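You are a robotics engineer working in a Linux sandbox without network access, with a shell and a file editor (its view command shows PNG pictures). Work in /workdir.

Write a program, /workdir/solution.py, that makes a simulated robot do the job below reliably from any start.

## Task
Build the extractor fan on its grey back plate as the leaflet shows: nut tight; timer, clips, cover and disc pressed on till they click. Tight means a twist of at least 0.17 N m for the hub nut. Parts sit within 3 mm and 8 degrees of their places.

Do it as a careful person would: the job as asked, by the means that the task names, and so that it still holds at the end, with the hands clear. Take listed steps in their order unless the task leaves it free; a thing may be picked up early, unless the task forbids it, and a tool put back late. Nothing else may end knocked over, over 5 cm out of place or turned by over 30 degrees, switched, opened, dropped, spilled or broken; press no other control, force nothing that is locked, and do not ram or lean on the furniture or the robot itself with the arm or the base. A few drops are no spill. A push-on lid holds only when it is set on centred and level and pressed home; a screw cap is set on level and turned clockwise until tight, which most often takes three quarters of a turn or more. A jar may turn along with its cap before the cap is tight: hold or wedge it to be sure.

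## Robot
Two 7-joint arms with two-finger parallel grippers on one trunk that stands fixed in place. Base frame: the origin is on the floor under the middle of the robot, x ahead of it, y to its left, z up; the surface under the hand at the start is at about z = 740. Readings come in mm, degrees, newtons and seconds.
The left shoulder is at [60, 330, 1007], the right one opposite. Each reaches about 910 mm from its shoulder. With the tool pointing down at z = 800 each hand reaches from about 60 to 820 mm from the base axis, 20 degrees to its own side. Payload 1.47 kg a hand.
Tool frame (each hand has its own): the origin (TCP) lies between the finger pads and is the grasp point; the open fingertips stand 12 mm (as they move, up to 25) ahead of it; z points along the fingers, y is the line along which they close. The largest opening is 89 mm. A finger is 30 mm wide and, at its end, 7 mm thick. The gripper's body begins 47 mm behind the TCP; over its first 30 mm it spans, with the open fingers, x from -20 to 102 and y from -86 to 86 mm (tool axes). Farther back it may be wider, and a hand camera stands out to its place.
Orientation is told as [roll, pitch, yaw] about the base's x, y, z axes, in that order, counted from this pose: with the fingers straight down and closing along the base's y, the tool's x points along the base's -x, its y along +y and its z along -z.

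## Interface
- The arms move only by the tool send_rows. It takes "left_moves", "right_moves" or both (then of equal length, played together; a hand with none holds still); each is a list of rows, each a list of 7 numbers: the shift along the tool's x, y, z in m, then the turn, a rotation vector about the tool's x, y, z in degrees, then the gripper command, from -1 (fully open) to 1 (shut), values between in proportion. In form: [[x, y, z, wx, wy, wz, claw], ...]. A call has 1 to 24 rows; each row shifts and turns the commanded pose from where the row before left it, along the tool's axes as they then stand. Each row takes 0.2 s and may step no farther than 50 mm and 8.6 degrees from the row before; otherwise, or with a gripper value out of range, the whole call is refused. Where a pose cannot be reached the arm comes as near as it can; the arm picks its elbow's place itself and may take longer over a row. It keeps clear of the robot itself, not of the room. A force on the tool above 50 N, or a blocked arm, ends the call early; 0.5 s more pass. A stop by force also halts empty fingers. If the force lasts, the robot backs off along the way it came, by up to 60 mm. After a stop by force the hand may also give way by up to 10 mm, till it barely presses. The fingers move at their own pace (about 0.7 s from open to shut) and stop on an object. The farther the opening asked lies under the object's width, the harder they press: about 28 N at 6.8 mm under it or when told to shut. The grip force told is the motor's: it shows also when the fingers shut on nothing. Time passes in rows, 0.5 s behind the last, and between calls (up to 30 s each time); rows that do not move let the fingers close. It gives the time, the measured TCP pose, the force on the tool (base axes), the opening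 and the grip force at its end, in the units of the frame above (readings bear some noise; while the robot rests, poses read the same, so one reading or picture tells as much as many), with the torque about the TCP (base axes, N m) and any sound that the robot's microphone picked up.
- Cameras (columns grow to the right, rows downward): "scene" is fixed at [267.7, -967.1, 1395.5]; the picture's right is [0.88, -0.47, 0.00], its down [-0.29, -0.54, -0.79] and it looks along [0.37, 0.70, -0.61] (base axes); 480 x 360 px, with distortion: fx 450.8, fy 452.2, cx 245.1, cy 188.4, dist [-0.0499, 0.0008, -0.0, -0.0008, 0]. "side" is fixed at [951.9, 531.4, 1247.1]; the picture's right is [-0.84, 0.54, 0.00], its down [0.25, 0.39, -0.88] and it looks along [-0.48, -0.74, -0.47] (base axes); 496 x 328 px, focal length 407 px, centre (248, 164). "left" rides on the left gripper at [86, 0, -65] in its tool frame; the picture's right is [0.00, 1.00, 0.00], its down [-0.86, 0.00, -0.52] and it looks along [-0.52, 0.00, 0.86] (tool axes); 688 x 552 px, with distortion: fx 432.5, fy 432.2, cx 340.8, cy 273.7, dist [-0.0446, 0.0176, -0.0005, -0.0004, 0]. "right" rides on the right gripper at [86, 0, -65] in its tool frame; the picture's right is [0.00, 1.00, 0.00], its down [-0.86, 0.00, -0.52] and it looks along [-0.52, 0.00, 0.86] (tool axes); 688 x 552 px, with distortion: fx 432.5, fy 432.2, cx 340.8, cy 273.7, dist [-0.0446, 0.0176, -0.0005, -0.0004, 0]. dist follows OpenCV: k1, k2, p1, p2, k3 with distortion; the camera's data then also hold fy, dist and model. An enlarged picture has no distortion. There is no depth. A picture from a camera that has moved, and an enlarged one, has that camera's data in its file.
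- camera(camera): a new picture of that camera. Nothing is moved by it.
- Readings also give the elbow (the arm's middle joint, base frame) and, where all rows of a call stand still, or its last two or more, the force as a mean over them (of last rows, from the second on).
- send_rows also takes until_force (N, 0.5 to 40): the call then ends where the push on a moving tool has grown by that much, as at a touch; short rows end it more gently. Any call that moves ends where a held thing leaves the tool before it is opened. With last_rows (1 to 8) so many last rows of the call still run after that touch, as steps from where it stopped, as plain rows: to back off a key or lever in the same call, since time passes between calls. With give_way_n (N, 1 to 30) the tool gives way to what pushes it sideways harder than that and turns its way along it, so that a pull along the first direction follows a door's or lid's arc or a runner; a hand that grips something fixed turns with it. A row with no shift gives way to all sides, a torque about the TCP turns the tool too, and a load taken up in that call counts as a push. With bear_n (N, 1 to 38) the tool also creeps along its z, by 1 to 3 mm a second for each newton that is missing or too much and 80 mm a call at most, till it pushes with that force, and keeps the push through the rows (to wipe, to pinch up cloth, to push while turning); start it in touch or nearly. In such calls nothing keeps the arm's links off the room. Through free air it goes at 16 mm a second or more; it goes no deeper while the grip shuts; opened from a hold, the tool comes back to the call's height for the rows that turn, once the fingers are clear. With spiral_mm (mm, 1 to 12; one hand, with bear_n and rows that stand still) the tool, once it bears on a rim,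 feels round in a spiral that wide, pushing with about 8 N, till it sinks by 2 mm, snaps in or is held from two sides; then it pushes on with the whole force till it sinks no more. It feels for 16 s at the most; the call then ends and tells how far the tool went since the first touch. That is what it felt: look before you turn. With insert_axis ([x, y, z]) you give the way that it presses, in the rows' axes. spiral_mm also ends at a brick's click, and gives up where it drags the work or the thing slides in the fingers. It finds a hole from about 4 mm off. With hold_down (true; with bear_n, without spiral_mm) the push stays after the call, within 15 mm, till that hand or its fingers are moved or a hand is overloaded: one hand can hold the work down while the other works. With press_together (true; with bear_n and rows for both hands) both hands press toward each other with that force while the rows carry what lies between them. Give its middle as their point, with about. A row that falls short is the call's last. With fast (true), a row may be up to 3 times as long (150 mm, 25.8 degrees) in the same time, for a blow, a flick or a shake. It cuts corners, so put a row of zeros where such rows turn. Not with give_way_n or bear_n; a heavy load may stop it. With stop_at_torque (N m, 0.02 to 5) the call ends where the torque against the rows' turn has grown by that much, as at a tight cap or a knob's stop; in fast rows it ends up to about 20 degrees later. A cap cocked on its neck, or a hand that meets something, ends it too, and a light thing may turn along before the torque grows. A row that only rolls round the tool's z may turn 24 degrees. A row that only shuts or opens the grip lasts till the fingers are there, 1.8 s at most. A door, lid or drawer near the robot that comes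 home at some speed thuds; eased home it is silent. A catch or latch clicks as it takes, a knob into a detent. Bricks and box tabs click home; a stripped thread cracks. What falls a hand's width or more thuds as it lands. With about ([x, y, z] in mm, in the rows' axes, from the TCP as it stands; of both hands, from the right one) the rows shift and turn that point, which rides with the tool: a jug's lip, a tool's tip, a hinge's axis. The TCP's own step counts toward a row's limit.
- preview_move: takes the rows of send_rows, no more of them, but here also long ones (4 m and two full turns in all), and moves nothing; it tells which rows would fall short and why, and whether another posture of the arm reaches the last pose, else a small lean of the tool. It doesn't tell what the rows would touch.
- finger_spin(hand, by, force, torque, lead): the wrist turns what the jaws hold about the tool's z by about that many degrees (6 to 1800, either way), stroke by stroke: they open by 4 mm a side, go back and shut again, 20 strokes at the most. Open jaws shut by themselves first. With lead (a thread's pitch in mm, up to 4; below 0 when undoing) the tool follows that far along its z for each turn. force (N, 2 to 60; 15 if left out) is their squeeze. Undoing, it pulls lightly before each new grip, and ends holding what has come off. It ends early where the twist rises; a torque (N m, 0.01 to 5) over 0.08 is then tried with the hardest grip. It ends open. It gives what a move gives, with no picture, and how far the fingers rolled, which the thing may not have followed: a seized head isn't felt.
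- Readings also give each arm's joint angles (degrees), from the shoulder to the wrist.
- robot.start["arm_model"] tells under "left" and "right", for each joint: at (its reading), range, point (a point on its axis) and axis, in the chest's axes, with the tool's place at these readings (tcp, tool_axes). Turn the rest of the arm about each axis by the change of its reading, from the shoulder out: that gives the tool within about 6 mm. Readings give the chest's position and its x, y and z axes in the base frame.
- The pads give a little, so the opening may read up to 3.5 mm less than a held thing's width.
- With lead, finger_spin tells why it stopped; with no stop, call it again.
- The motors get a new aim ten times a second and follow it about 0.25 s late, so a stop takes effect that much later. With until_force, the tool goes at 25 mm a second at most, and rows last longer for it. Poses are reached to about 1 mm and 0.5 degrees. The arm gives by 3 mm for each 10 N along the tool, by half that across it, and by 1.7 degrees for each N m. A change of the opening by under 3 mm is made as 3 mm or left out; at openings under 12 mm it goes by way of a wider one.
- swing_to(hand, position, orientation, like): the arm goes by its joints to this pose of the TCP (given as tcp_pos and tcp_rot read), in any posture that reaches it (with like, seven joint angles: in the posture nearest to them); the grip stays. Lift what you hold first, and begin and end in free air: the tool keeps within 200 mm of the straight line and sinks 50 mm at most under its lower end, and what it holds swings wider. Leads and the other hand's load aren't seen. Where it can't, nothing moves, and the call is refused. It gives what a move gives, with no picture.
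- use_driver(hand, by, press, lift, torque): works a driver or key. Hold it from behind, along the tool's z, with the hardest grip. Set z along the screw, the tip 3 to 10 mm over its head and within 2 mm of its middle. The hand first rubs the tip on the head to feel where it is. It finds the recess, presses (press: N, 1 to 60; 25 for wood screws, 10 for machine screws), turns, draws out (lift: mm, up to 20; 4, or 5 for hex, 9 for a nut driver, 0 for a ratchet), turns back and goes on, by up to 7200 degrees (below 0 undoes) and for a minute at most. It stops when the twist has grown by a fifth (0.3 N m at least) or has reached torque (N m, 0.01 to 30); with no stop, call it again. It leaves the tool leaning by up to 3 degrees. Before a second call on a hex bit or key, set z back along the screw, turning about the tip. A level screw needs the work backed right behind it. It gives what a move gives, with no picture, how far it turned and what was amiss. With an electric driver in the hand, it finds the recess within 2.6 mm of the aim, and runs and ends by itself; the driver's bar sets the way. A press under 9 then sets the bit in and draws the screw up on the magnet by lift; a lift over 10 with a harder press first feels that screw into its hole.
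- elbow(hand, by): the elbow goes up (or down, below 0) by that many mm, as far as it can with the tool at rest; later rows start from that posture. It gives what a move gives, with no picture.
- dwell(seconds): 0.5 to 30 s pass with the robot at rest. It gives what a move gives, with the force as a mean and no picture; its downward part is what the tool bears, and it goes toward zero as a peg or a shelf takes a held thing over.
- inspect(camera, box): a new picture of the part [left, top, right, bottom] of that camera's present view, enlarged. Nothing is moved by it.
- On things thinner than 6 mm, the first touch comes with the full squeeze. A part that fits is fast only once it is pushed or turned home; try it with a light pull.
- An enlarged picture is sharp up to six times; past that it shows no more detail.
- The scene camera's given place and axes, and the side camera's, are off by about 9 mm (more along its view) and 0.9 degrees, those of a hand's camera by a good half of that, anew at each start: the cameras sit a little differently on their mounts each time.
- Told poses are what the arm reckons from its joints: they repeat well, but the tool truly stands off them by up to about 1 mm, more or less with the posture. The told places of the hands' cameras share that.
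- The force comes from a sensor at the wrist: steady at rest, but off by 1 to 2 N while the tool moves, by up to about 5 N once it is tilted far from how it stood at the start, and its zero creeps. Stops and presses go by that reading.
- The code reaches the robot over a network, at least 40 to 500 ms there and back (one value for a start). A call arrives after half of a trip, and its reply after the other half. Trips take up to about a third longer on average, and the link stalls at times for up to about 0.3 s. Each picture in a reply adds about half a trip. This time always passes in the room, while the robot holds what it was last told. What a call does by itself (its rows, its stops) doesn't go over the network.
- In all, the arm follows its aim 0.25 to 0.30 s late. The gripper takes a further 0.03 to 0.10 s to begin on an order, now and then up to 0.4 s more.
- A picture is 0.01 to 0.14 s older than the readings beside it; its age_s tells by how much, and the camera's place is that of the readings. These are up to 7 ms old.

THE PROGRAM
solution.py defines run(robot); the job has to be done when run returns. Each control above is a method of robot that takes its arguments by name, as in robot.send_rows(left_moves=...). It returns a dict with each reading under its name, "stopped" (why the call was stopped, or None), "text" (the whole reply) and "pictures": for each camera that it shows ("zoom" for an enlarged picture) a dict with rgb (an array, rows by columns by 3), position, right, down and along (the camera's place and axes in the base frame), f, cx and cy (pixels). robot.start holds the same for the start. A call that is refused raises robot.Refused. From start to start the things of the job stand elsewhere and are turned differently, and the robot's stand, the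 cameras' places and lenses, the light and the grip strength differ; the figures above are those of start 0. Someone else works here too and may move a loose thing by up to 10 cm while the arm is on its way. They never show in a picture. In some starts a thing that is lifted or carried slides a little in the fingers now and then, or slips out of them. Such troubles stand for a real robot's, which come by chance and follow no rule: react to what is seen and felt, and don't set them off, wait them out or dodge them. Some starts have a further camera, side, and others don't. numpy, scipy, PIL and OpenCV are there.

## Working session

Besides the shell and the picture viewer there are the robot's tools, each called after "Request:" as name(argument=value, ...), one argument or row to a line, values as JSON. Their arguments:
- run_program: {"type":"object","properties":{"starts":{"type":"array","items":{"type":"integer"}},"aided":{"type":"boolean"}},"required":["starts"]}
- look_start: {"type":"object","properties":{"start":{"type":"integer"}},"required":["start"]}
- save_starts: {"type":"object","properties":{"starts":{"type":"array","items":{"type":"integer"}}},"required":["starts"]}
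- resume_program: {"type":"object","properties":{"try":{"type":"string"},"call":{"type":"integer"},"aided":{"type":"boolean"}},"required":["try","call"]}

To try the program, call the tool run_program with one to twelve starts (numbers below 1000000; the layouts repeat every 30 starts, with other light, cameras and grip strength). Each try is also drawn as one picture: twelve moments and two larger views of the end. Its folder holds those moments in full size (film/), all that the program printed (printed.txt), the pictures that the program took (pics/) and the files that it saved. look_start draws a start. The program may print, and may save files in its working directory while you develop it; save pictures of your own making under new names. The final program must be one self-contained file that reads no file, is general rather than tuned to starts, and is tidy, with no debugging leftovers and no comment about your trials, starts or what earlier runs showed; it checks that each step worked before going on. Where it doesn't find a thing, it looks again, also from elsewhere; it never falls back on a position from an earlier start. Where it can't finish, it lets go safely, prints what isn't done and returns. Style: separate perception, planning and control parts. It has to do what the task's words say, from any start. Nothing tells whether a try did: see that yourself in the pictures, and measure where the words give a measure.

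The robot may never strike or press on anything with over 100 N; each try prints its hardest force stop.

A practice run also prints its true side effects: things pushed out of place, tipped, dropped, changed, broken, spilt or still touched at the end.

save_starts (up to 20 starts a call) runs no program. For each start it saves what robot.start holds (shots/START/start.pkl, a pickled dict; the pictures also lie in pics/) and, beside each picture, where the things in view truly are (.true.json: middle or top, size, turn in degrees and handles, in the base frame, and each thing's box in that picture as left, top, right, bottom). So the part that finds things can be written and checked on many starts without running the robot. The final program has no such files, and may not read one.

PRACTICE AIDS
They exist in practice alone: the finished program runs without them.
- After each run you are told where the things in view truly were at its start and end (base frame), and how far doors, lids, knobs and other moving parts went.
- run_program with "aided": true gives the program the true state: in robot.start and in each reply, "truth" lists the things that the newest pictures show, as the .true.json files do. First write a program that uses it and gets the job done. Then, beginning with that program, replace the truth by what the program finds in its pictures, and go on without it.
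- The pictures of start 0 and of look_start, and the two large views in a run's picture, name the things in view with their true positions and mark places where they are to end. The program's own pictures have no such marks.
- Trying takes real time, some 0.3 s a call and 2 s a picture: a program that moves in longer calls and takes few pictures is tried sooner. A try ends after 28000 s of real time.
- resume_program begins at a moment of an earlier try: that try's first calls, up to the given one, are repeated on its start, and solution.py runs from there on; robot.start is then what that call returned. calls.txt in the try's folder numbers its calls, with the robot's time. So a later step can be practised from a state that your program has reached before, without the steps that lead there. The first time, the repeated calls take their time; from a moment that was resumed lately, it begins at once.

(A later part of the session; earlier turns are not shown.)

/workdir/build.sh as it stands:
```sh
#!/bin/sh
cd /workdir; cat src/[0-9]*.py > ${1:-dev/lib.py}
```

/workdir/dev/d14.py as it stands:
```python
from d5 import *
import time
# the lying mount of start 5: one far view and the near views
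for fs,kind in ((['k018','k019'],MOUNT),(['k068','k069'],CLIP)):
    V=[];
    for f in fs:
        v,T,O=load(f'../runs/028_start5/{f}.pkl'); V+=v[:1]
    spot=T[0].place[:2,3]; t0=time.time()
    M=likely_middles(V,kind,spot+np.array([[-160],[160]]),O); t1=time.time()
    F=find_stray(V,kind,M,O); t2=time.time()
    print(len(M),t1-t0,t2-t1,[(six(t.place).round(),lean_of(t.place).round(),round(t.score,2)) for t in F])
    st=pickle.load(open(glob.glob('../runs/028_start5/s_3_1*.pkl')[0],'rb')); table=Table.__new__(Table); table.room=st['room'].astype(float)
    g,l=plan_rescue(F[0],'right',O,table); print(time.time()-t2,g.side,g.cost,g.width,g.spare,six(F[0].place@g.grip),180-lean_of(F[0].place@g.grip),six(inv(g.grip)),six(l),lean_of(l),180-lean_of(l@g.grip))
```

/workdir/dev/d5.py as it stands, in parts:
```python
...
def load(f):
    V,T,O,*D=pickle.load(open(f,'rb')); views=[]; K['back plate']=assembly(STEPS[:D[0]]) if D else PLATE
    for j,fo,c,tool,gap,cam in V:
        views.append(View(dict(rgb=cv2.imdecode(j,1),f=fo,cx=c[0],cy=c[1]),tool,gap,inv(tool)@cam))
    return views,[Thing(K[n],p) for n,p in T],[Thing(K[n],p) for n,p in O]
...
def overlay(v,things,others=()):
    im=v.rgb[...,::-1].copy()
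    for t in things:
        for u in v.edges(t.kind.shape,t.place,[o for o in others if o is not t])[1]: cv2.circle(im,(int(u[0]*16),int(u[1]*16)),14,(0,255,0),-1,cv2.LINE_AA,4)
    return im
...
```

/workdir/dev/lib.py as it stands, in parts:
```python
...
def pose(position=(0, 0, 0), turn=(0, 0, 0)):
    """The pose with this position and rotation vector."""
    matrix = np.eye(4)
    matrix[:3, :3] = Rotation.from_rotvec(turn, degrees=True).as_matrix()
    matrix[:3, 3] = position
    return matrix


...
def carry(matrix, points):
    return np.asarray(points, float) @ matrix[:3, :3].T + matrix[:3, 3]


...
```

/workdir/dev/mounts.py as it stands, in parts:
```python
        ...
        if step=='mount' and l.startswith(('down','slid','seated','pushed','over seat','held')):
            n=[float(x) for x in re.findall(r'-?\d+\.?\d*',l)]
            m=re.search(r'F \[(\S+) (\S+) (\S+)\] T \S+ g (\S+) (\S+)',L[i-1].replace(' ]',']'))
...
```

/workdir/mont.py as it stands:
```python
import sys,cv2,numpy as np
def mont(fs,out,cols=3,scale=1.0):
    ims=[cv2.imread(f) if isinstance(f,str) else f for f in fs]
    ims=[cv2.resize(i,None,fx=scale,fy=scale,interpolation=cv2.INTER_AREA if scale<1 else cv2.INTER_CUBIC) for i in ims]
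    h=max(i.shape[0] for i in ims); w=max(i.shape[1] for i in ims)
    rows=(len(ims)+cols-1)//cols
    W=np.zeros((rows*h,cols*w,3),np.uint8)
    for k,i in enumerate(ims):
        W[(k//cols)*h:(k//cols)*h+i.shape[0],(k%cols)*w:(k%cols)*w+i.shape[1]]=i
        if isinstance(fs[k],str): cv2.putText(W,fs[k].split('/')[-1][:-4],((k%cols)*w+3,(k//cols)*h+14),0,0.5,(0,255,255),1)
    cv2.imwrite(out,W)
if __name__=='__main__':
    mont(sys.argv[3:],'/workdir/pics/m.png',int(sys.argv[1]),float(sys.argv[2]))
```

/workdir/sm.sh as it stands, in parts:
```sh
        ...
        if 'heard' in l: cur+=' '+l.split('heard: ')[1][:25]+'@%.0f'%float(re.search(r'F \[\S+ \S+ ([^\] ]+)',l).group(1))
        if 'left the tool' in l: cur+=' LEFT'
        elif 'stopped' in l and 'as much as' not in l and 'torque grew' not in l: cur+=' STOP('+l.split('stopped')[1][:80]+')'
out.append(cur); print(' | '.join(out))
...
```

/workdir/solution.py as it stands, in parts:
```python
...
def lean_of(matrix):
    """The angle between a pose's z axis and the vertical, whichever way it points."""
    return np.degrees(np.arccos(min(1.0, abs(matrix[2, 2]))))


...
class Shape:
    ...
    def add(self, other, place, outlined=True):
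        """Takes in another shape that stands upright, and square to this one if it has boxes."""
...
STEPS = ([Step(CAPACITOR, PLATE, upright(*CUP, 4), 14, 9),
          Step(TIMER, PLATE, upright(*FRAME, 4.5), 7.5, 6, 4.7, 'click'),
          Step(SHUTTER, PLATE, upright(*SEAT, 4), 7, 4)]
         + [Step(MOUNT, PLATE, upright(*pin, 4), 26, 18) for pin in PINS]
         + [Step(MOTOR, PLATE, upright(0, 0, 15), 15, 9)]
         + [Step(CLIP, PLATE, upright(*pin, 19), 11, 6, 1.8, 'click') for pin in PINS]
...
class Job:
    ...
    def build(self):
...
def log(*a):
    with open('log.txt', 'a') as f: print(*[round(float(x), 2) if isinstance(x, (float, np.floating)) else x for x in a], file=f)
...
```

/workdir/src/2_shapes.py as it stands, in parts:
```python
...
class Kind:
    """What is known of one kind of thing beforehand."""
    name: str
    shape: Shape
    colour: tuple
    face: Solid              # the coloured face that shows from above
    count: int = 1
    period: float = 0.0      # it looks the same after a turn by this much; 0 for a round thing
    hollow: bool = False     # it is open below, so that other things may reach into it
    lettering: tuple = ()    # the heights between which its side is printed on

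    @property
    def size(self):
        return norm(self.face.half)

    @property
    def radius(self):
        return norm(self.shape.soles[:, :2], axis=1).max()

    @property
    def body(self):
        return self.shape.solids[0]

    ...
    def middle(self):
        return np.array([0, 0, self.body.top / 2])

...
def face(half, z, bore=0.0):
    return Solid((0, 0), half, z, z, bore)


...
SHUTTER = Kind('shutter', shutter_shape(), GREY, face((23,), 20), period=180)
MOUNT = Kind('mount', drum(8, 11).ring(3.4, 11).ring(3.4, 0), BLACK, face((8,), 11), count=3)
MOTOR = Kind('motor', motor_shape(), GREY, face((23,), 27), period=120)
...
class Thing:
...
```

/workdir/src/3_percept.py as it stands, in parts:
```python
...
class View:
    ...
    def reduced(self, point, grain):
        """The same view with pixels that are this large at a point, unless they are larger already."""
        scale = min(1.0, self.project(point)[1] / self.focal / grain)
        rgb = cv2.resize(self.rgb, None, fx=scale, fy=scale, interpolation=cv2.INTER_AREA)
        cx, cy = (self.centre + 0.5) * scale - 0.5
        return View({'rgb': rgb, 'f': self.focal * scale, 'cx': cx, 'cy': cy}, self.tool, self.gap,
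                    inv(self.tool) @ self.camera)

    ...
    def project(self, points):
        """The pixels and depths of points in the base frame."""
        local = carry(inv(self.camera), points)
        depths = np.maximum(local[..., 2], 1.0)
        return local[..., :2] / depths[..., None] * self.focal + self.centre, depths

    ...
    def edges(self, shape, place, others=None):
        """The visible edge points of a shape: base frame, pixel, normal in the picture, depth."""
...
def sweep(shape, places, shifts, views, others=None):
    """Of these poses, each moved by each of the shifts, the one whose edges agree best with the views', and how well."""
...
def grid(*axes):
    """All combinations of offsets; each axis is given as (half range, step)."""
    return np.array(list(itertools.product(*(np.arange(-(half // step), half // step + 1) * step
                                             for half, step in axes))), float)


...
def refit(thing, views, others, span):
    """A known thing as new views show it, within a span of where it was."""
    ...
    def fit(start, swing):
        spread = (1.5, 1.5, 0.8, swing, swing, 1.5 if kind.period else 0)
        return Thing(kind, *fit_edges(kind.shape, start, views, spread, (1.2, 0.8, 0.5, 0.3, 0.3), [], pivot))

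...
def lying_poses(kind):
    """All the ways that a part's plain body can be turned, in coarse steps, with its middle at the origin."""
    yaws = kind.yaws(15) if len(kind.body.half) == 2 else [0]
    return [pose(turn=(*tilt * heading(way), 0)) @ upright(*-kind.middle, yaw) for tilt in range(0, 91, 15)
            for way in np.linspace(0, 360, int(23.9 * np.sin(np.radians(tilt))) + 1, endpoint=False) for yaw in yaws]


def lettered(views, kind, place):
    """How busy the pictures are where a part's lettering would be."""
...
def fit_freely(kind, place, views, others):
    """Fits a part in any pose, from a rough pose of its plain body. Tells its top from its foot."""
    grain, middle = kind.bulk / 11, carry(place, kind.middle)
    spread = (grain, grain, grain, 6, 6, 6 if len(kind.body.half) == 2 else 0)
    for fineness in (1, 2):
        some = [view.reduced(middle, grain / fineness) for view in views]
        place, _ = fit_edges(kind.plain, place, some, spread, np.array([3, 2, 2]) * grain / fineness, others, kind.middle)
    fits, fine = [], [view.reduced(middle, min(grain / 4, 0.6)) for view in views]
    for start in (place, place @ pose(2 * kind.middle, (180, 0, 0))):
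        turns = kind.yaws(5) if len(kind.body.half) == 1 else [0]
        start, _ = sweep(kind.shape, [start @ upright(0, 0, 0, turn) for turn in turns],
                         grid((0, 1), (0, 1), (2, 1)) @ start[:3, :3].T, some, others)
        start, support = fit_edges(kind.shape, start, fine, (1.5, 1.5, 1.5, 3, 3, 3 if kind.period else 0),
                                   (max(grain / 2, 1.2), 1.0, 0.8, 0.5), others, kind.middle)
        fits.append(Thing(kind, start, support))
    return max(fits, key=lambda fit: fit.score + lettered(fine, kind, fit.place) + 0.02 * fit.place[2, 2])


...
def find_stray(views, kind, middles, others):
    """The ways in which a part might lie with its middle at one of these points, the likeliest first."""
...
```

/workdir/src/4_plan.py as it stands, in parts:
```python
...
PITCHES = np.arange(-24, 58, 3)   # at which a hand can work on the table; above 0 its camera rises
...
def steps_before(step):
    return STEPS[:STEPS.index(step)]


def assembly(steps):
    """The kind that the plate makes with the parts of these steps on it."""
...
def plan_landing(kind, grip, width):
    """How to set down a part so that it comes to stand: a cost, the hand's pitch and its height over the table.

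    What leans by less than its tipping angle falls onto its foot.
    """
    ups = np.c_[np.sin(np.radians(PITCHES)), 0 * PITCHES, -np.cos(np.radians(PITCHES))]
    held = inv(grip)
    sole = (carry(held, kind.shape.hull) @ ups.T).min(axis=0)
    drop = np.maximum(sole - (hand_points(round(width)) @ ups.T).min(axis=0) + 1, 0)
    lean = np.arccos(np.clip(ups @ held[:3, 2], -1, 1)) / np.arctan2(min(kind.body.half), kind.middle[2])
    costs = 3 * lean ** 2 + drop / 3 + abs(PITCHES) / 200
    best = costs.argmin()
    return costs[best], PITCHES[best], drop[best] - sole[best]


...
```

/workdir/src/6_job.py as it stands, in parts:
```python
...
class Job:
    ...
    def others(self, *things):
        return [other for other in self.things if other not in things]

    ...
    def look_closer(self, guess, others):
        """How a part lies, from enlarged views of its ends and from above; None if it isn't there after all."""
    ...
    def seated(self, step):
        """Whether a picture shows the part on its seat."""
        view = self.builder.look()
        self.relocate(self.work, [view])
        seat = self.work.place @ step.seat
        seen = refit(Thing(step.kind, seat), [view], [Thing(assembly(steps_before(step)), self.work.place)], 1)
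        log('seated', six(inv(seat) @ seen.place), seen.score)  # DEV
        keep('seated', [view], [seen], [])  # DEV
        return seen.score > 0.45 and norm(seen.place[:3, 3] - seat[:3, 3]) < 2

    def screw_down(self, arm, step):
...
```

```bash
cd /workdir; ./build.sh; cd dev; time python3 d14.py; ls ../runs/028_start5/ | grep -E 'k06[5-9]|k07[0-3]|k01[6-9]'; sed -n 283,300p ../src/6_job.py
```

```text
375 0.2934703826904297 2.455308198928833 [(array([ 347., -427.,  748.,  -98.,   -2.,   71.]), np.float64(90.0), np.float64(0.86)), (array([ 286., -319.,  749.,    0.,  -45.,   -2.]), np.float64(45.0), np.float64(0.53)), (array([ 427., -327.,  756.,  -68.,   -1.,    1.]), np.float64(68.0), np.float64(0.49)), (array([ 427., -319.,  757.,   86.,   -1.,   -1.]), np.float64(86.0), np.float64(0.47)), (array([ 197., -429.,  743.,    1.,  -64.,    0.]), np.float64(64.0), np.float64(0.45)), (array([ 191., -442.,  745.,    0.,  -31.,    0.]), np.float64(31.0), np.float64(0.39)), (array([ 284., -315.,  750.,   14.,  -65.,   -2.]), np.float64(67.0), np.float64(0.31))]
0.6341617107391357 left 4.267314533618524 16 12 [ 340.26 -420.22  772.1   149.17  -57.83   48.47] 35.99999999999994 [  -6.57   -0.     25.24   49.13 -118.61  -24.82] [ 350.   -100.    745.56  -44.75    4.31   75.27] 41.60595581495373 11.999999999999972
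187 0.2690455913543701 0.41295528411865234 [(array([ 390., -154.,  742.,    2.,    7.,   -0.]), np.float64(7.0), np.float64(0.48))]
1.6000957489013672 right 1.5258474096757066 15 12 [ 392.81 -142.54  769.01 -123.12 -124.04    7.78] 7.178693426146822 [ -11.72    0.     26.95 -125.91 -126.69    2.13] [ 390.   -120.    740.25    1.77   -0.97  -57.88] 1.934021156521289 8.537736562175269e-07
k016.pkl
k016_seated_shutter.jpg
k017.pkl
k017_refit_mount.jpg
k018.pkl
k018_search_mount.jpg
k019.pkl
k019_refit_mount.jpg
k065.pkl
k065_refit_plate.jpg
k066.pkl
k066_seated_clip.jpg
k067.pkl
k067_refit_clip.jpg
k068.pkl
k068_search_clip.jpg
k069.pkl
k069_refit_clip.jpg
k070.pkl
k070_held_clip.jpg
k071.pkl
k071_refit_plate.jpg
k072.pkl
k072_held_clip.jpg
k073.pkl
k073_refit_plate.jpg
    def screw_down(self, arm, step):
        """Runs the nut down its thread, stroke by stroke, and tightens it. Gives whether it is tight."""
        level, turned, full = arm.aim[2, 3], 0.0, step.rest / PITCH * 360
        arm.load, twists = None, []
        for stroke in range(18):
            before = arm.roll
            if twists and twists[-1] > TIGHT / 2:
                seated = True
            else:
                arm.go(raised(arm.aim, -1.5), straining=True)
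                seated = arm.turn(STROKE - before, 24 if turned < full - 500 else 8, stop_at_torque=0.08)
                turned += arm.roll - before
            log('stroke', stroke, turned)  # DEV
            if seated and arm.roll < STROKE - 30:
                twists.append(arm.twist_home(1.7 * TIGHT))
                log('twists', twists)  # DEV
                if len(twists) > 1 and (max(twists) > 1.3 * TIGHT or len(twists) > 3 and max(twists) > TIGHT):
                    return True
real	0m6.221s
user	0m6.572s
sys	0m0.224s
```

```bash
cd /workdir; python3 mont.py 1 0.9 runs/028_start5/k068_search_clip.jpg runs/028_start5/k069_refit_clip.jpg
```

```text
(no output)
```

View /workdir/pics/m.png

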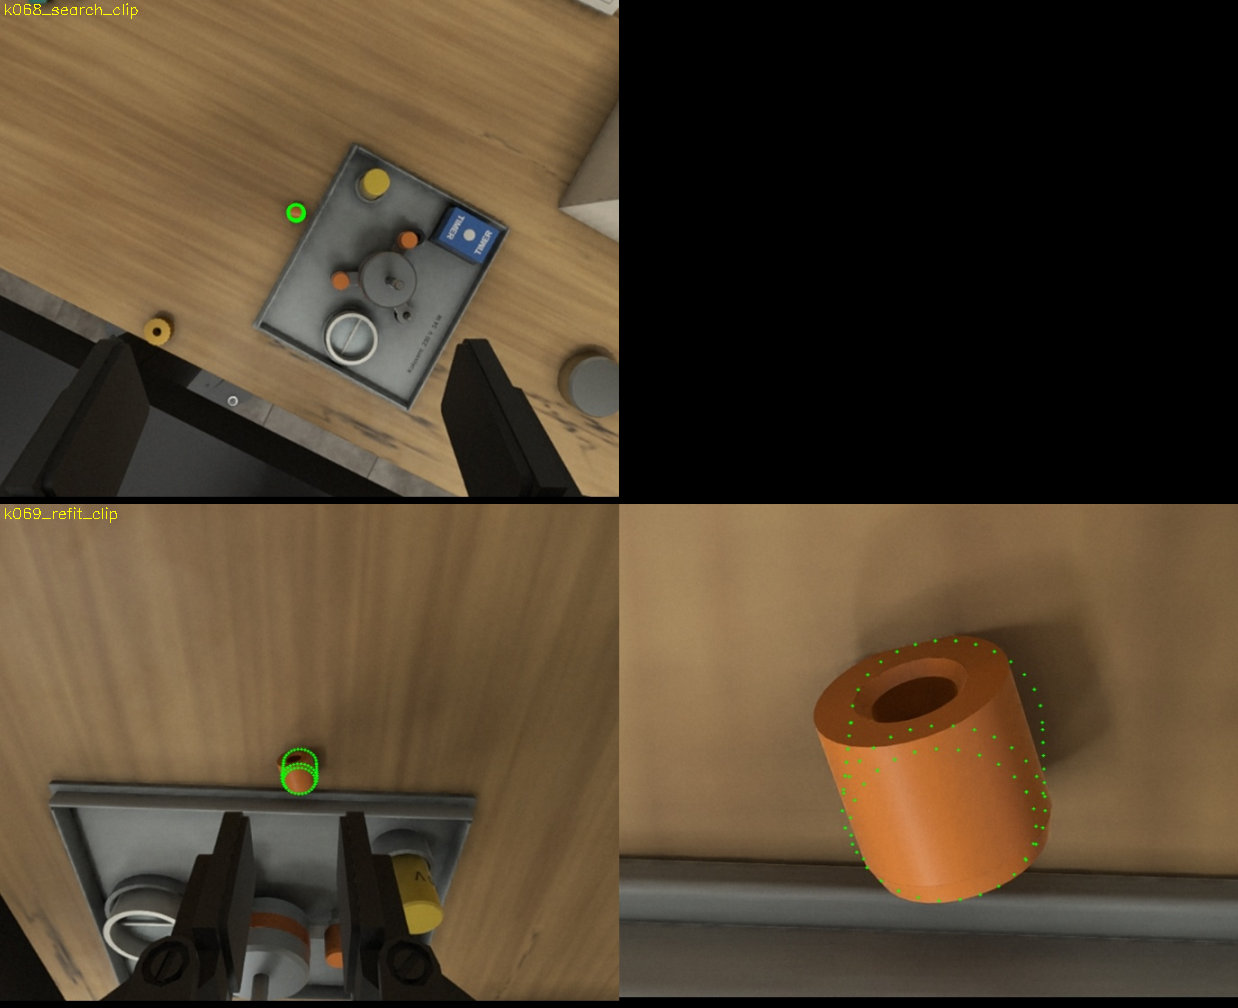

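```bash
cd /workdir; python3 - <<'P'
import sys; sys.path.insert(0,'dev'); from ed import *
sub('2_shapes.py',
 ("    lettering: tuple = ()    # the heights between which its side is printed on\n",
  "    lettering: tuple = ()    # the heights between which its side is printed on\n    reversible: bool = False   # it is the same upside down\n"),
 ("BLACK, face((8,), 11), count=3)", "BLACK, face((8,), 11), count=3, reversible=True)"))
sub('3_percept.py',
 ("    return max(fits, key=lambda fit: fit.score + lettered(fine, kind, fit.place) + 0.02 * fit.place[2, 2])",
  "    upward = 9 if kind.reversible else 0.02\n    return max(fits, key=lambda fit: fit.score + lettered(fine, kind, fit.place) + upward * fit.place[2, 2])"))
sub('4_plan.py',
 ("    lean = np.arccos(np.clip(ups @ held[:3, 2], -1, 1)) / np.arctan2(min(kind.body.half), kind.middle[2])\n    costs = 3 * lean ** 2 + drop / 3 + abs(PITCHES) / 200",
  "    uprightness = abs(ups @ held[:3, 2]) if kind.reversible else ups @ held[:3, 2]\n    lean = np.arccos(np.clip(uprightness, -1, 1)) / np.arctan2(min(kind.body.half), kind.middle[2])\n    costs = 3 * lean ** 2 + drop / 5 + abs(PITCHES) / 200"))
sub('6_job.py',
 ("""        seat = self.work.place @ step.seat
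        seen = refit(Thing(step.kind, seat), [view], [Thing(assembly(steps_before(step)), self.work.place)], 1)
""","""        seat, around = self.work.place @ step.seat, [Thing(assembly(steps_before(step)), self.work.place)]
        seen = refit(Thing(step.kind, seat), [view], around, 1)
"""),
 ("""        return seen.score > 0.45 and norm(seen.place[:3, 3] - seat[:3, 3]) < 2
""","""        if seen.score < 0.45:
            seen = self.look_closer(Thing(step.kind, seat), around + self.others(self.work))
        return seen is not None and norm(seen.place[:3, 3] - seat[:3, 3]) < 2.5 and lean_of(seen.place) < 6
"""))
P
./build.sh; ./build.sh solution.py; cd dev; python3 d14.py | cut -c1-300
```

```text
375 0.2844221591949463 2.366799831390381 [(array([ 347., -427.,  748.,  -98.,   -2.,   71.]), np.float64(90.0), np.float64(0.86)), (array([ 286., -319.,  749.,    0.,  -45.,   -2.]), np.float64(45.0), np.float64(0.53)), (array([ 427., -327.,  756.,  -68.,   -1.,    1.]), np.float64(68.0), np.float64
0.5925111770629883 right 3.2347363593803564 16 12 [ 346.74 -426.13  769.1  -167.83   65.07   -0.  ] 0.0 [  0.75  -0.    21.28  35.33 -85.29 -35.08] [ 410.   -620.    756.7  -153.78   -7.19   34.14] 146.60595581495375 56.99999999999997
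187 0.25955891609191895 0.39414501190185547 [(array([ 390., -154.,  742.,    2.,    7.,   -0.]), np.float64(7.0), np.float64(0.48))]
1.6458673477172852 right 1.5258474096757066 15 12 [ 392.81 -142.54  769.01 -123.12 -124.04    7.78] 7.178693426146822 [ -11.72    0.     26.95 -125.91 -126.69    2.13] [ 390.   -120.    740.25    1.77   -0.97  -57.88] 1.934021156521289 8.537736562175269e-07
```

Request:
run_program(
  starts=[5,13],
)

```text
start 5: the program ran to its end; ended at 827 s after 439 calls; force stops 0; side effects: none; picture: runs/036_start5/film.png
truly, at the start (base frame, mm): fan back plate middle [367.0, -250.0, 755.0], turned -1.0 degrees; motor mount middle [375.0, -379.0, 745.0], turned -165.0 degrees; motor mount middle [555.0, -220.0, 745.0], turned 148.0 degrees; motor mount middle [562.0, -273.0, 745.0], turned -23.0 degrees; fan motor middle [461.0, -39.0, 773.0], turned -62.0 degrees; impeller middle [504.0, 166.0, 753.0], turned 46.0 degrees; draught shutter middle [540.0, -140.0, 750.0], turned 56.0 degrees; capacitor middle [335.0, 165.0, 760.0], turned 94.0 degrees; push clip middle [647.0, -119.0, 747.0], turned -32.0 degrees; push clip middle [568.0, -44.0, 747.0], turned 61.0 degrees; push clip middle [396.0, 108.0, 747.0], turned -108.0 degrees; hub nut middle [233.0, -89.0, 746.0], turned -68.0 degrees; timer module middle [330.0, 91.0, 752.0], turned 28.0 degrees; grille cover middle [584.0, -479.0, 791.0], turned -93.0 degrees; trim disc middle [370.0, -474.0, 749.0], turned 96.0 degrees; leaflet middle [777.0, -125.0, 873.0], turned -89.0 degrees
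truly, at the end (base frame, mm): fan back plate middle [366.0, -249.0, 755.0], turned 0.0 degrees; motor mount middle [346.0, -284.0, 749.0], turned -52.0 degrees; fan motor middle [361.0, -258.0, 788.0], turned -121.0 degrees; impeller middle [367.0, -250.0, 796.0], turned 15.0 degrees; draught shutter middle [305.0, -249.0, 754.0], turned 0.0 degrees; capacitor middle [434.0, -199.0, 764.0], turned 59.0 degrees; push clip middle [346.0, -214.0, 766.0], turned -47.0 degrees; push clip middle [406.0, -249.0, 766.0], turned 16.0 degrees; push clip middle [346.0, -284.0, 766.0], turned -94.0 degrees; hub nut middle [366.0, -249.0, 816.0], turned -116.0 degrees; timer module middle [436.0, -294.0, 756.0], turned 0.0 degrees; grille cover middle [366.0, -249.0, 795.0], turned 0.0 degrees; trim disc middle [366.0, -249.0, 840.0], turned 156.0 degrees

start 13: the program ran to its end; ended at 830 s after 471 calls; force stops 0; side effects: none; picture: runs/036_start13/film.png
truly, at the start (base frame, mm): fan back plate middle [351.0, -233.0, 755.0], turned 91.0 degrees; motor mount middle [427.0, -366.0, 745.0], turned -5.0 degrees; motor mount middle [521.0, -48.0, 745.0], turned -33.0 degrees; motor mount middle [469.0, -218.0, 745.0], turned 69.0 degrees; fan motor middle [624.0, 17.0, 773.0], turned -85.0 degrees; impeller middle [610.0, 172.0, 753.0], turned -120.0 degrees; draught shutter middle [367.0, 322.0, 750.0], turned 45.0 degrees; capacitor middle [406.0, 4.0, 760.0], turned -17.0 degrees; push clip middle [280.0, 12.0, 747.0], turned -90.0 degrees; push clip middle [444.0, -63.0, 747.0], turned -12.0 degrees; push clip middle [586.0, -120.0, 747.0], turned -64.0 degrees; hub nut middle [455.0, 64.0, 746.0], turned 85.0 degrees; timer module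 middle [394.0, 226.0, 752.0], turned 178.0 degrees; grille cover middle [564.0, -412.0, 791.0], turned 92.0 degrees; trim disc middle [374.0, -435.0, 749.0], turned -60.0 degrees
truly, at the end (base frame, mm): fan back plate middle [348.0, -235.0, 755.0], turned 90.0 degrees; motor mount middle [313.0, -255.0, 749.0], turned 128.0 degrees; motor mount middle [383.0, -254.0, 749.0], turned -36.0 degrees; fan motor middle [357.0, -240.0, 788.0], turned -31.0 degrees; impeller middle [347.0, -234.0, 796.0], turned -166.0 degrees; draught shutter middle [349.0, -296.0, 754.0], turned -90.0 degrees; capacitor middle [298.0, -167.0, 764.0], turned -22.0 degrees; push clip middle [313.0, -255.0, 766.0], turned -121.0 degrees; push clip middle [382.0, -254.0, 766.0], turned -139.0 degrees; hub nut middle [348.0, -234.0, 816.0], turned 48.0 degrees; timer module middle [393.0, -164.0, 756.0], turned 90.0 degrees; grille cover middle [348.0, -235.0, 795.0], turned 90.0 degrees; trim disc middle [348.0, -235.0, 840.0], turned 0.0 degrees
```

```bash
cd /workdir; ./sm.sh 036 | fold -w 230; grep -hE '^(guesses|closer|rescue|TROUBLE)' runs/036_start*/log.txt | sed 's/np.float64//g; s/array//g; s/  */ /g' | cut -c1-330
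```

```text
## /workdir/runs/036_start13 
 cal0.99 cal0.97 | capac: d0.0 | timer: refit-time0.06 MOVED !!the timer has been moved!! | timer: fetch-left-t0 held[0.11, 0.06, 2.97, 0.09, -0.74, 0.04, 0.81] d7.4 d5.1 snap@17 p0.5 | shutt: fetch-left-t0 d-0.2 | mount: d-0.8 | 
mount: d14.9 d14.6 d-2.7 | mount: d-0.6 | motor: held[-0.28, 0.29, 0.31, 0.15, 0.29, 3.61, 0.76] d0.1 | clip: d1.9 snap@28 p-0.9 | clip: d1.4 snap@22 p-1.1 | clip: d1.8 snap@26 p-0.7 | impel: fetch-left-t0 d-0.4 | nut: d7.4 T0.31 
turned2156.32 T0.39 | cover: held[-0.07, -0.28, 7.68, -0.13, 0.24, -1.08, 0.67] d2.0 snap@25 p-0.1 | disc: d0.5 snap@30 p-2.2
## /workdir/runs/036_start5 
 cal0.98 cal0.99 | capac: d0.5 | timer: d7.3 d7.3 d7.2 d6.0 snap@21 p-0.6 | shutt: d-0.5 | mount: d22.0 d-1.5 | mount: d18.3 d17.1 d16.3 | mount: d-1.2 | motor: d-0.1 | clip: d2.0 snap@25 p-1.1 | clip: d2.1 snap@28 p-1.2 | clip: d
1.5 snap@20 p-1.1 | impel: d24.8 d-0.6 | nut: d7.0 T0.22 turned2157.13 T0.24 | cover: d1.2 snap@25 p-0.6 | disc: d0.8 snap@18 p-1.7
TROUBLE the timer has been moved
```

```bash
cd /workdir; cat > dev/x/drops.py <<'P'

import random
DROP_KINDS = DROPS
_line_up = Job.line_up
_seen = set()
def _dropping(self, arm, step, turn):
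    rnd = random.Random(int(arm.robot.start['right_tcp_pos'][0] * 10) * 100 + len(self.done) + SEED)
    if len(self.done) not in _seen and len(self.done) in DROP_KINDS:
        _seen.add(len(self.done))
        arm.robot.drop = (rnd.uniform(*SPAN), arm.width)
    return _line_up(self, arm, step, turn)
Job.line_up = _dropping
P
cat > drops.sh <<'P'
#!/bin/sh
# drops.sh STEPS SEED SPAN: solution.py that lets go of these steps' parts on the way
cd /workdir; ./build.sh solution.py; printf '\nDROPS = %s\nSEED = %s\nSPAN = %s\n' "$1" "$2" "$3" >> solution.py; cat dev/x/drops.py >> solution.py
P
chmod +x drops.sh
cat > rec.sh <<'P'
#!/bin/sh
# rec.sh RUNPREFIX: the recoveries in the logs
for d in /workdir/runs/$1*; do echo "## $d $(cat $d/printed.txt | tail -3 | tr '\n' ' ')"; python3 - $d/log.txt <<'Q'
import sys,re
out=[];cur='';t=0;last=None
for l in open(sys.argv[1]):
    l=l.replace('np.float64','').replace('array',''); w=l.split()
    if not w: continue
    n=[float(x) for x in re.findall(r'-?\d+\.?\d*',l)]
    if w[0]=='.': t=n[0]
    if w[0]=='=====':
        cur+=' |'+w[1][:5]+'@%d'%t
    elif w[0]=='DROP': out.append(cur); cur='  DROP'
    elif w[0]=='TROUBLE': cur+=' !!'+('slip' if 'slipped' in l else l[8:70].strip())+'!!'
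    elif w[0]=='guesses': cur+=' g'+str([(int(n[i]),int(n[i+1]),int(n[i+2]),n[i+6]) for i in range(2,len(n)-6,7)][:2]).replace(' ','')
    elif w[0]=='closer': cur+=' C'+str([(int(n[i]),int(n[i+1]),int(n[i+2]),'L%d'%n[i+6],n[i+7]) for i in range(0,len(n)-7,8)][:2]).replace(' ','').replace("'",'')
    elif w[0]=='keep' and w[2]=='closer': cur+='k'+w[1]
    elif w[0]=='rescue': cur+=' R(%s c%.1f w%d s%d lean%d pitch%d)'%(w[1],n[0],n[1],n[2],n[-2],n[-1])
    elif w[0]=='.' and 'stopped' in l and 'as much as' not in l and 'torque grew' not in l and 'left the tool' not in l: cur+=' STOP('+l.split('stopped')[1][:70]+')'
out.append(cur+' end@%d'%t); print('\n'.join(out))
Q
done
P
chmod +x rec.sh; ./drops.sh "range(14)" 0 "(0.3, 0.9)"
```

```text
(no output)
```

Request:
run_program(
  starts=[7],
)

```text
start 7: the program ran to its end; ended at 246 s after 111 calls; force stops 0; side effects: none; picture: runs/037_start7/film.png
truly, at the start (base frame, mm): fan back plate middle [557.0, -284.0, 755.0], turned 172.0 degrees; motor mount middle [268.0, 248.0, 745.0], turned -137.0 degrees; motor mount middle [468.0, -149.0, 745.0], turned 152.0 degrees; motor mount middle [424.0, 60.0, 745.0], turned -46.0 degrees; fan motor middle [357.0, -241.0, 773.0], turned -176.0 degrees; impeller middle [451.0, -47.0, 753.0], turned 74.0 degrees; draught shutter middle [263.0, -175.0, 750.0], turned 173.0 degrees; capacitor middle [358.0, -123.0, 760.0], turned -159.0 degrees; push clip middle [265.0, -241.0, 747.0], turned 35.0 degrees; push clip middle [460.0, 175.0, 747.0], turned -47.0 degrees; push clip middle [384.0, 233.0, 747.0], turned -73.0 degrees; hub nut middle [299.0, -92.0, 746.0], turned -177.0 degrees; timer module middle [448.0, 239.0, 752.0], turned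 -10.0 degrees; grille cover middle [444.0, -557.0, 791.0], turned -65.0 degrees; trim disc middle [353.0, -365.0, 749.0], turned -166.0 degrees
truly, at the end (base frame, mm): fan back plate middle [557.0, -284.0, 755.0], turned 172.0 degrees; motor mount middle [268.0, 248.0, 745.0], turned -137.0 degrees; motor mount middle [468.0, -149.0, 745.0], turned 152.0 degrees; motor mount middle [424.0, 60.0, 745.0], turned -46.0 degrees; fan motor middle [356.0, -241.0, 773.0], turned -176.0 degrees; impeller middle [451.0, -47.0, 753.0], turned 74.0 degrees; draught shutter middle [263.0, -175.0, 750.0], turned 173.0 degrees; capacitor middle [432.0, -249.0, 751.0], turned 111.0 degrees; push clip middle [265.0, -241.0, 747.0], turned 35.0 degrees; push clip middle [460.0, 175.0, 747.0], turned -47.0 degrees; push clip middle [384.0, 233.0, 747.0], turned -73.0 degrees; hub nut middle [299.0, -92.0, 746.0], turned -177.0 degrees; timer module middle [448.0, 239.0, 752.0], turned -10.0 degrees; grille cover middle [444.0, -557.0, 791.0], turned -65.0 degrees; trim disc middle [353.0, -365.0, 749.0], turned -166.0 degrees
Stopped: the capacitor is nowhere to be seen.
Not done: capacitor, timer, shutter, mount, mount, mount, motor, clip, clip, clip, impeller, nut, cover, disc
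```

```bash
cd /workdir; ./rec.sh 037; ls runs/037_start7 | grep jpg; python3 mont.py 3 0.6 runs/037_start7/k00[3-9]*.jpg
```

```text
## /workdir/runs/037_start7 Stopped: the capacitor is nowhere to be seen. Not done: capacitor, timer, shutter, mount, mount, mount, motor, clip, clip, clip, impeller, nut, cover, disc 
 |capac@67
  DROP !!slip!! g[] g[(427,-245,760,0.44)] C[]k5 g[(413,-255,750,0.68)] C[]k7 g[(413,-255,750,0.68)] g[(413,-255,750,0.68)] end@245
k001_survey_cover.jpg
k002_refit_capacitor.jpg
k003_search_capacitor.jpg
k004_search_capacitor.jpg
k005_closer_capacitor.jpg
k006_search_capacitor.jpg
k007_closer_capacitor.jpg
k008_search_capacitor.jpg
k009_search_capacitor.jpg
```

View /workdir/pics/m.png

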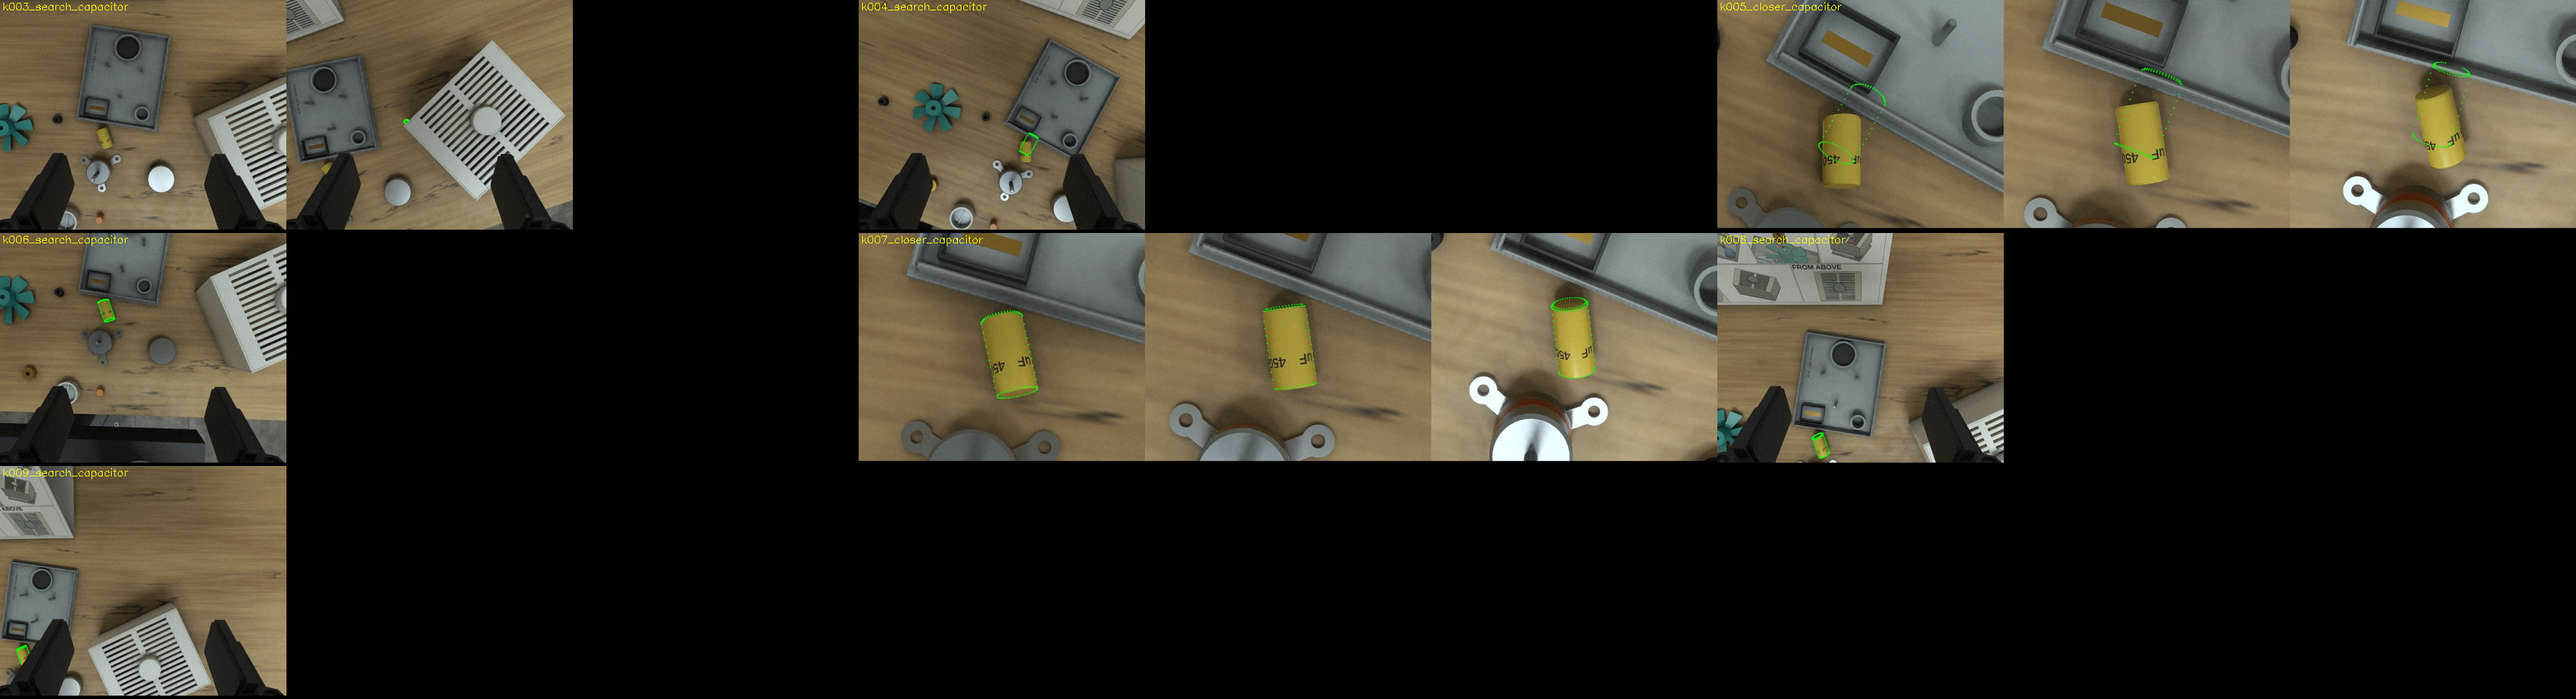

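```bash
cd /workdir/dev; cat > d15.py <<'P'
from d5 import *
import sys
def closer(f,show=True):
    V,T,O=load(f); g=T[0]; kind=g.kind; middle=carry(g.place,kind.middle)
    M=middle+grid((2,1),(2,1),(4,2))*kind.bulk/5
    ff=lib.fit_freely
    def spy(kind,place,views,others):
        t=ff(kind,place,views,others)
        print(' from',carry(place,kind.middle).round(),place[:3,2].round(2),'->',carry(t.place,kind.middle).round(1),t.place[:3,2].round(2),round(t.score,2),len(views)); return t
    lib.fit_freely=spy
    F=find_stray(V,kind,M,O); lib.fit_freely=ff
    print(middle.round(1),g.place[:3,2].round(2),[v.size for v in V],[round(v.project(middle)[1]/v.focal,2) for v in V],len(F))
    if show: mont([overlay(v,F[:1] or T,O) for v in V],'../pics/m.png',3,.7)
    return V,T,O,F
if __name__=='__main__':
    for f in sys.argv[1:]: closer('../runs/'+f+'.pkl')
P
python3 d15.py 037_start7/k005 037_start7/k007
```

```text
 from [ 442. -243.  740.] [-0.2  -0.16  0.97] -> [ 443.  -243.5  740.2] [ 0.12  0.09 -0.99] 0.25 3
[ 446.8 -248.   758.4] [ 0.98 -0.14 -0.11] [(688, 548), (688, 548), (688, 548)] [np.float64(0.24), np.float64(0.21), np.float64(0.24)] 0
 from [ 441. -244.  742.] [-0.2  -0.16  0.97] -> [ 442.3 -244.8  740.6] [ 0.11  0.02 -0.99] 0.35 3
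[ 431.7 -248.3  750.8] [ 0.94  0.35 -0.01] [(688, 548), (688, 548), (688, 548)] [np.float64(0.22), np.float64(0.21), np.float64(0.25)] 0
```

```bash
cd /workdir/dev; cat > d16.py <<'P'
from d5 import *
V,T,O=load('../runs/037_start7/k007.pkl'); g=T[0]; kind=g.kind; middle=carry(g.place,kind.middle)
C=[v.reduced(middle,kind.bulk/11) for v in V]
M=grid((2,1),(2,1),(4,2))*kind.bulk/5
print(sweep(kind.plain,[g.place],M,C)[1],[sweep(kind.plain,[g.place],M,[c])[1] for c in C])
R=sorted([(sweep(kind.plain,[pose(middle)@p],M,C),i) for i,p in enumerate(lying_poses(kind))],key=lambda r:-r[0][1])
for (p,s),i in R[:8]: print(round(s,2),p[:3,2].round(2),carry(p,kind.middle).round(),[len(c.edges(kind.plain,p)[0]) for c in C])
ims=[]
for c in C:
    ims.append(cv2.resize(c.rgb[...,::-1],None,fx=6,fy=6,interpolation=0))
for c in C:
    f=c.field; h=np.dstack([(np.arctan2(f[...,1],f[...,0])/np.pi*90+90),255+0*f[...,0],255*norm(f,axis=2)]).astype(np.uint8)
    ims.append(cv2.resize(cv2.cvtColor(h,cv2.COLOR_HSV2BGR),None,fx=6,fy=6,interpolation=0))
mont(ims,'../pics/m.png',3,.8)
P
python3 d16.py
```

```text
0.44432858661805485 [np.float64(0.4453610715676245), np.float64(0.5068563995420361), np.float64(0.38498360873148685)]
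0.44 [-0.2  -0.16  0.97] [ 441. -244.  742.] [57, 66, 86]
0.43 [-0.97 -0.26  0.  ] [ 432. -248.  751.] [81, 54, 85]
0.43 [0.97 0.26 0.  ] [ 432. -248.  751.] [81, 54, 86]
0.4 [0.93 0.25 0.26] [ 432. -248.  760.] [54, 82, 86]
0.39 [0.25 0.06 0.97] [ 432. -248.  742.] [86, 77, 65]
0.39 [-0.81 -0.32  0.5 ] [ 432. -248.  760.] [86, 86, 76]
0.38 [-0.63 -0.32  0.71] [ 432. -248.  751.] [85, 86, 86]
0.38 [0.87 0.5  0.  ] [ 432. -248.  751.] [81, 54, 86]
```

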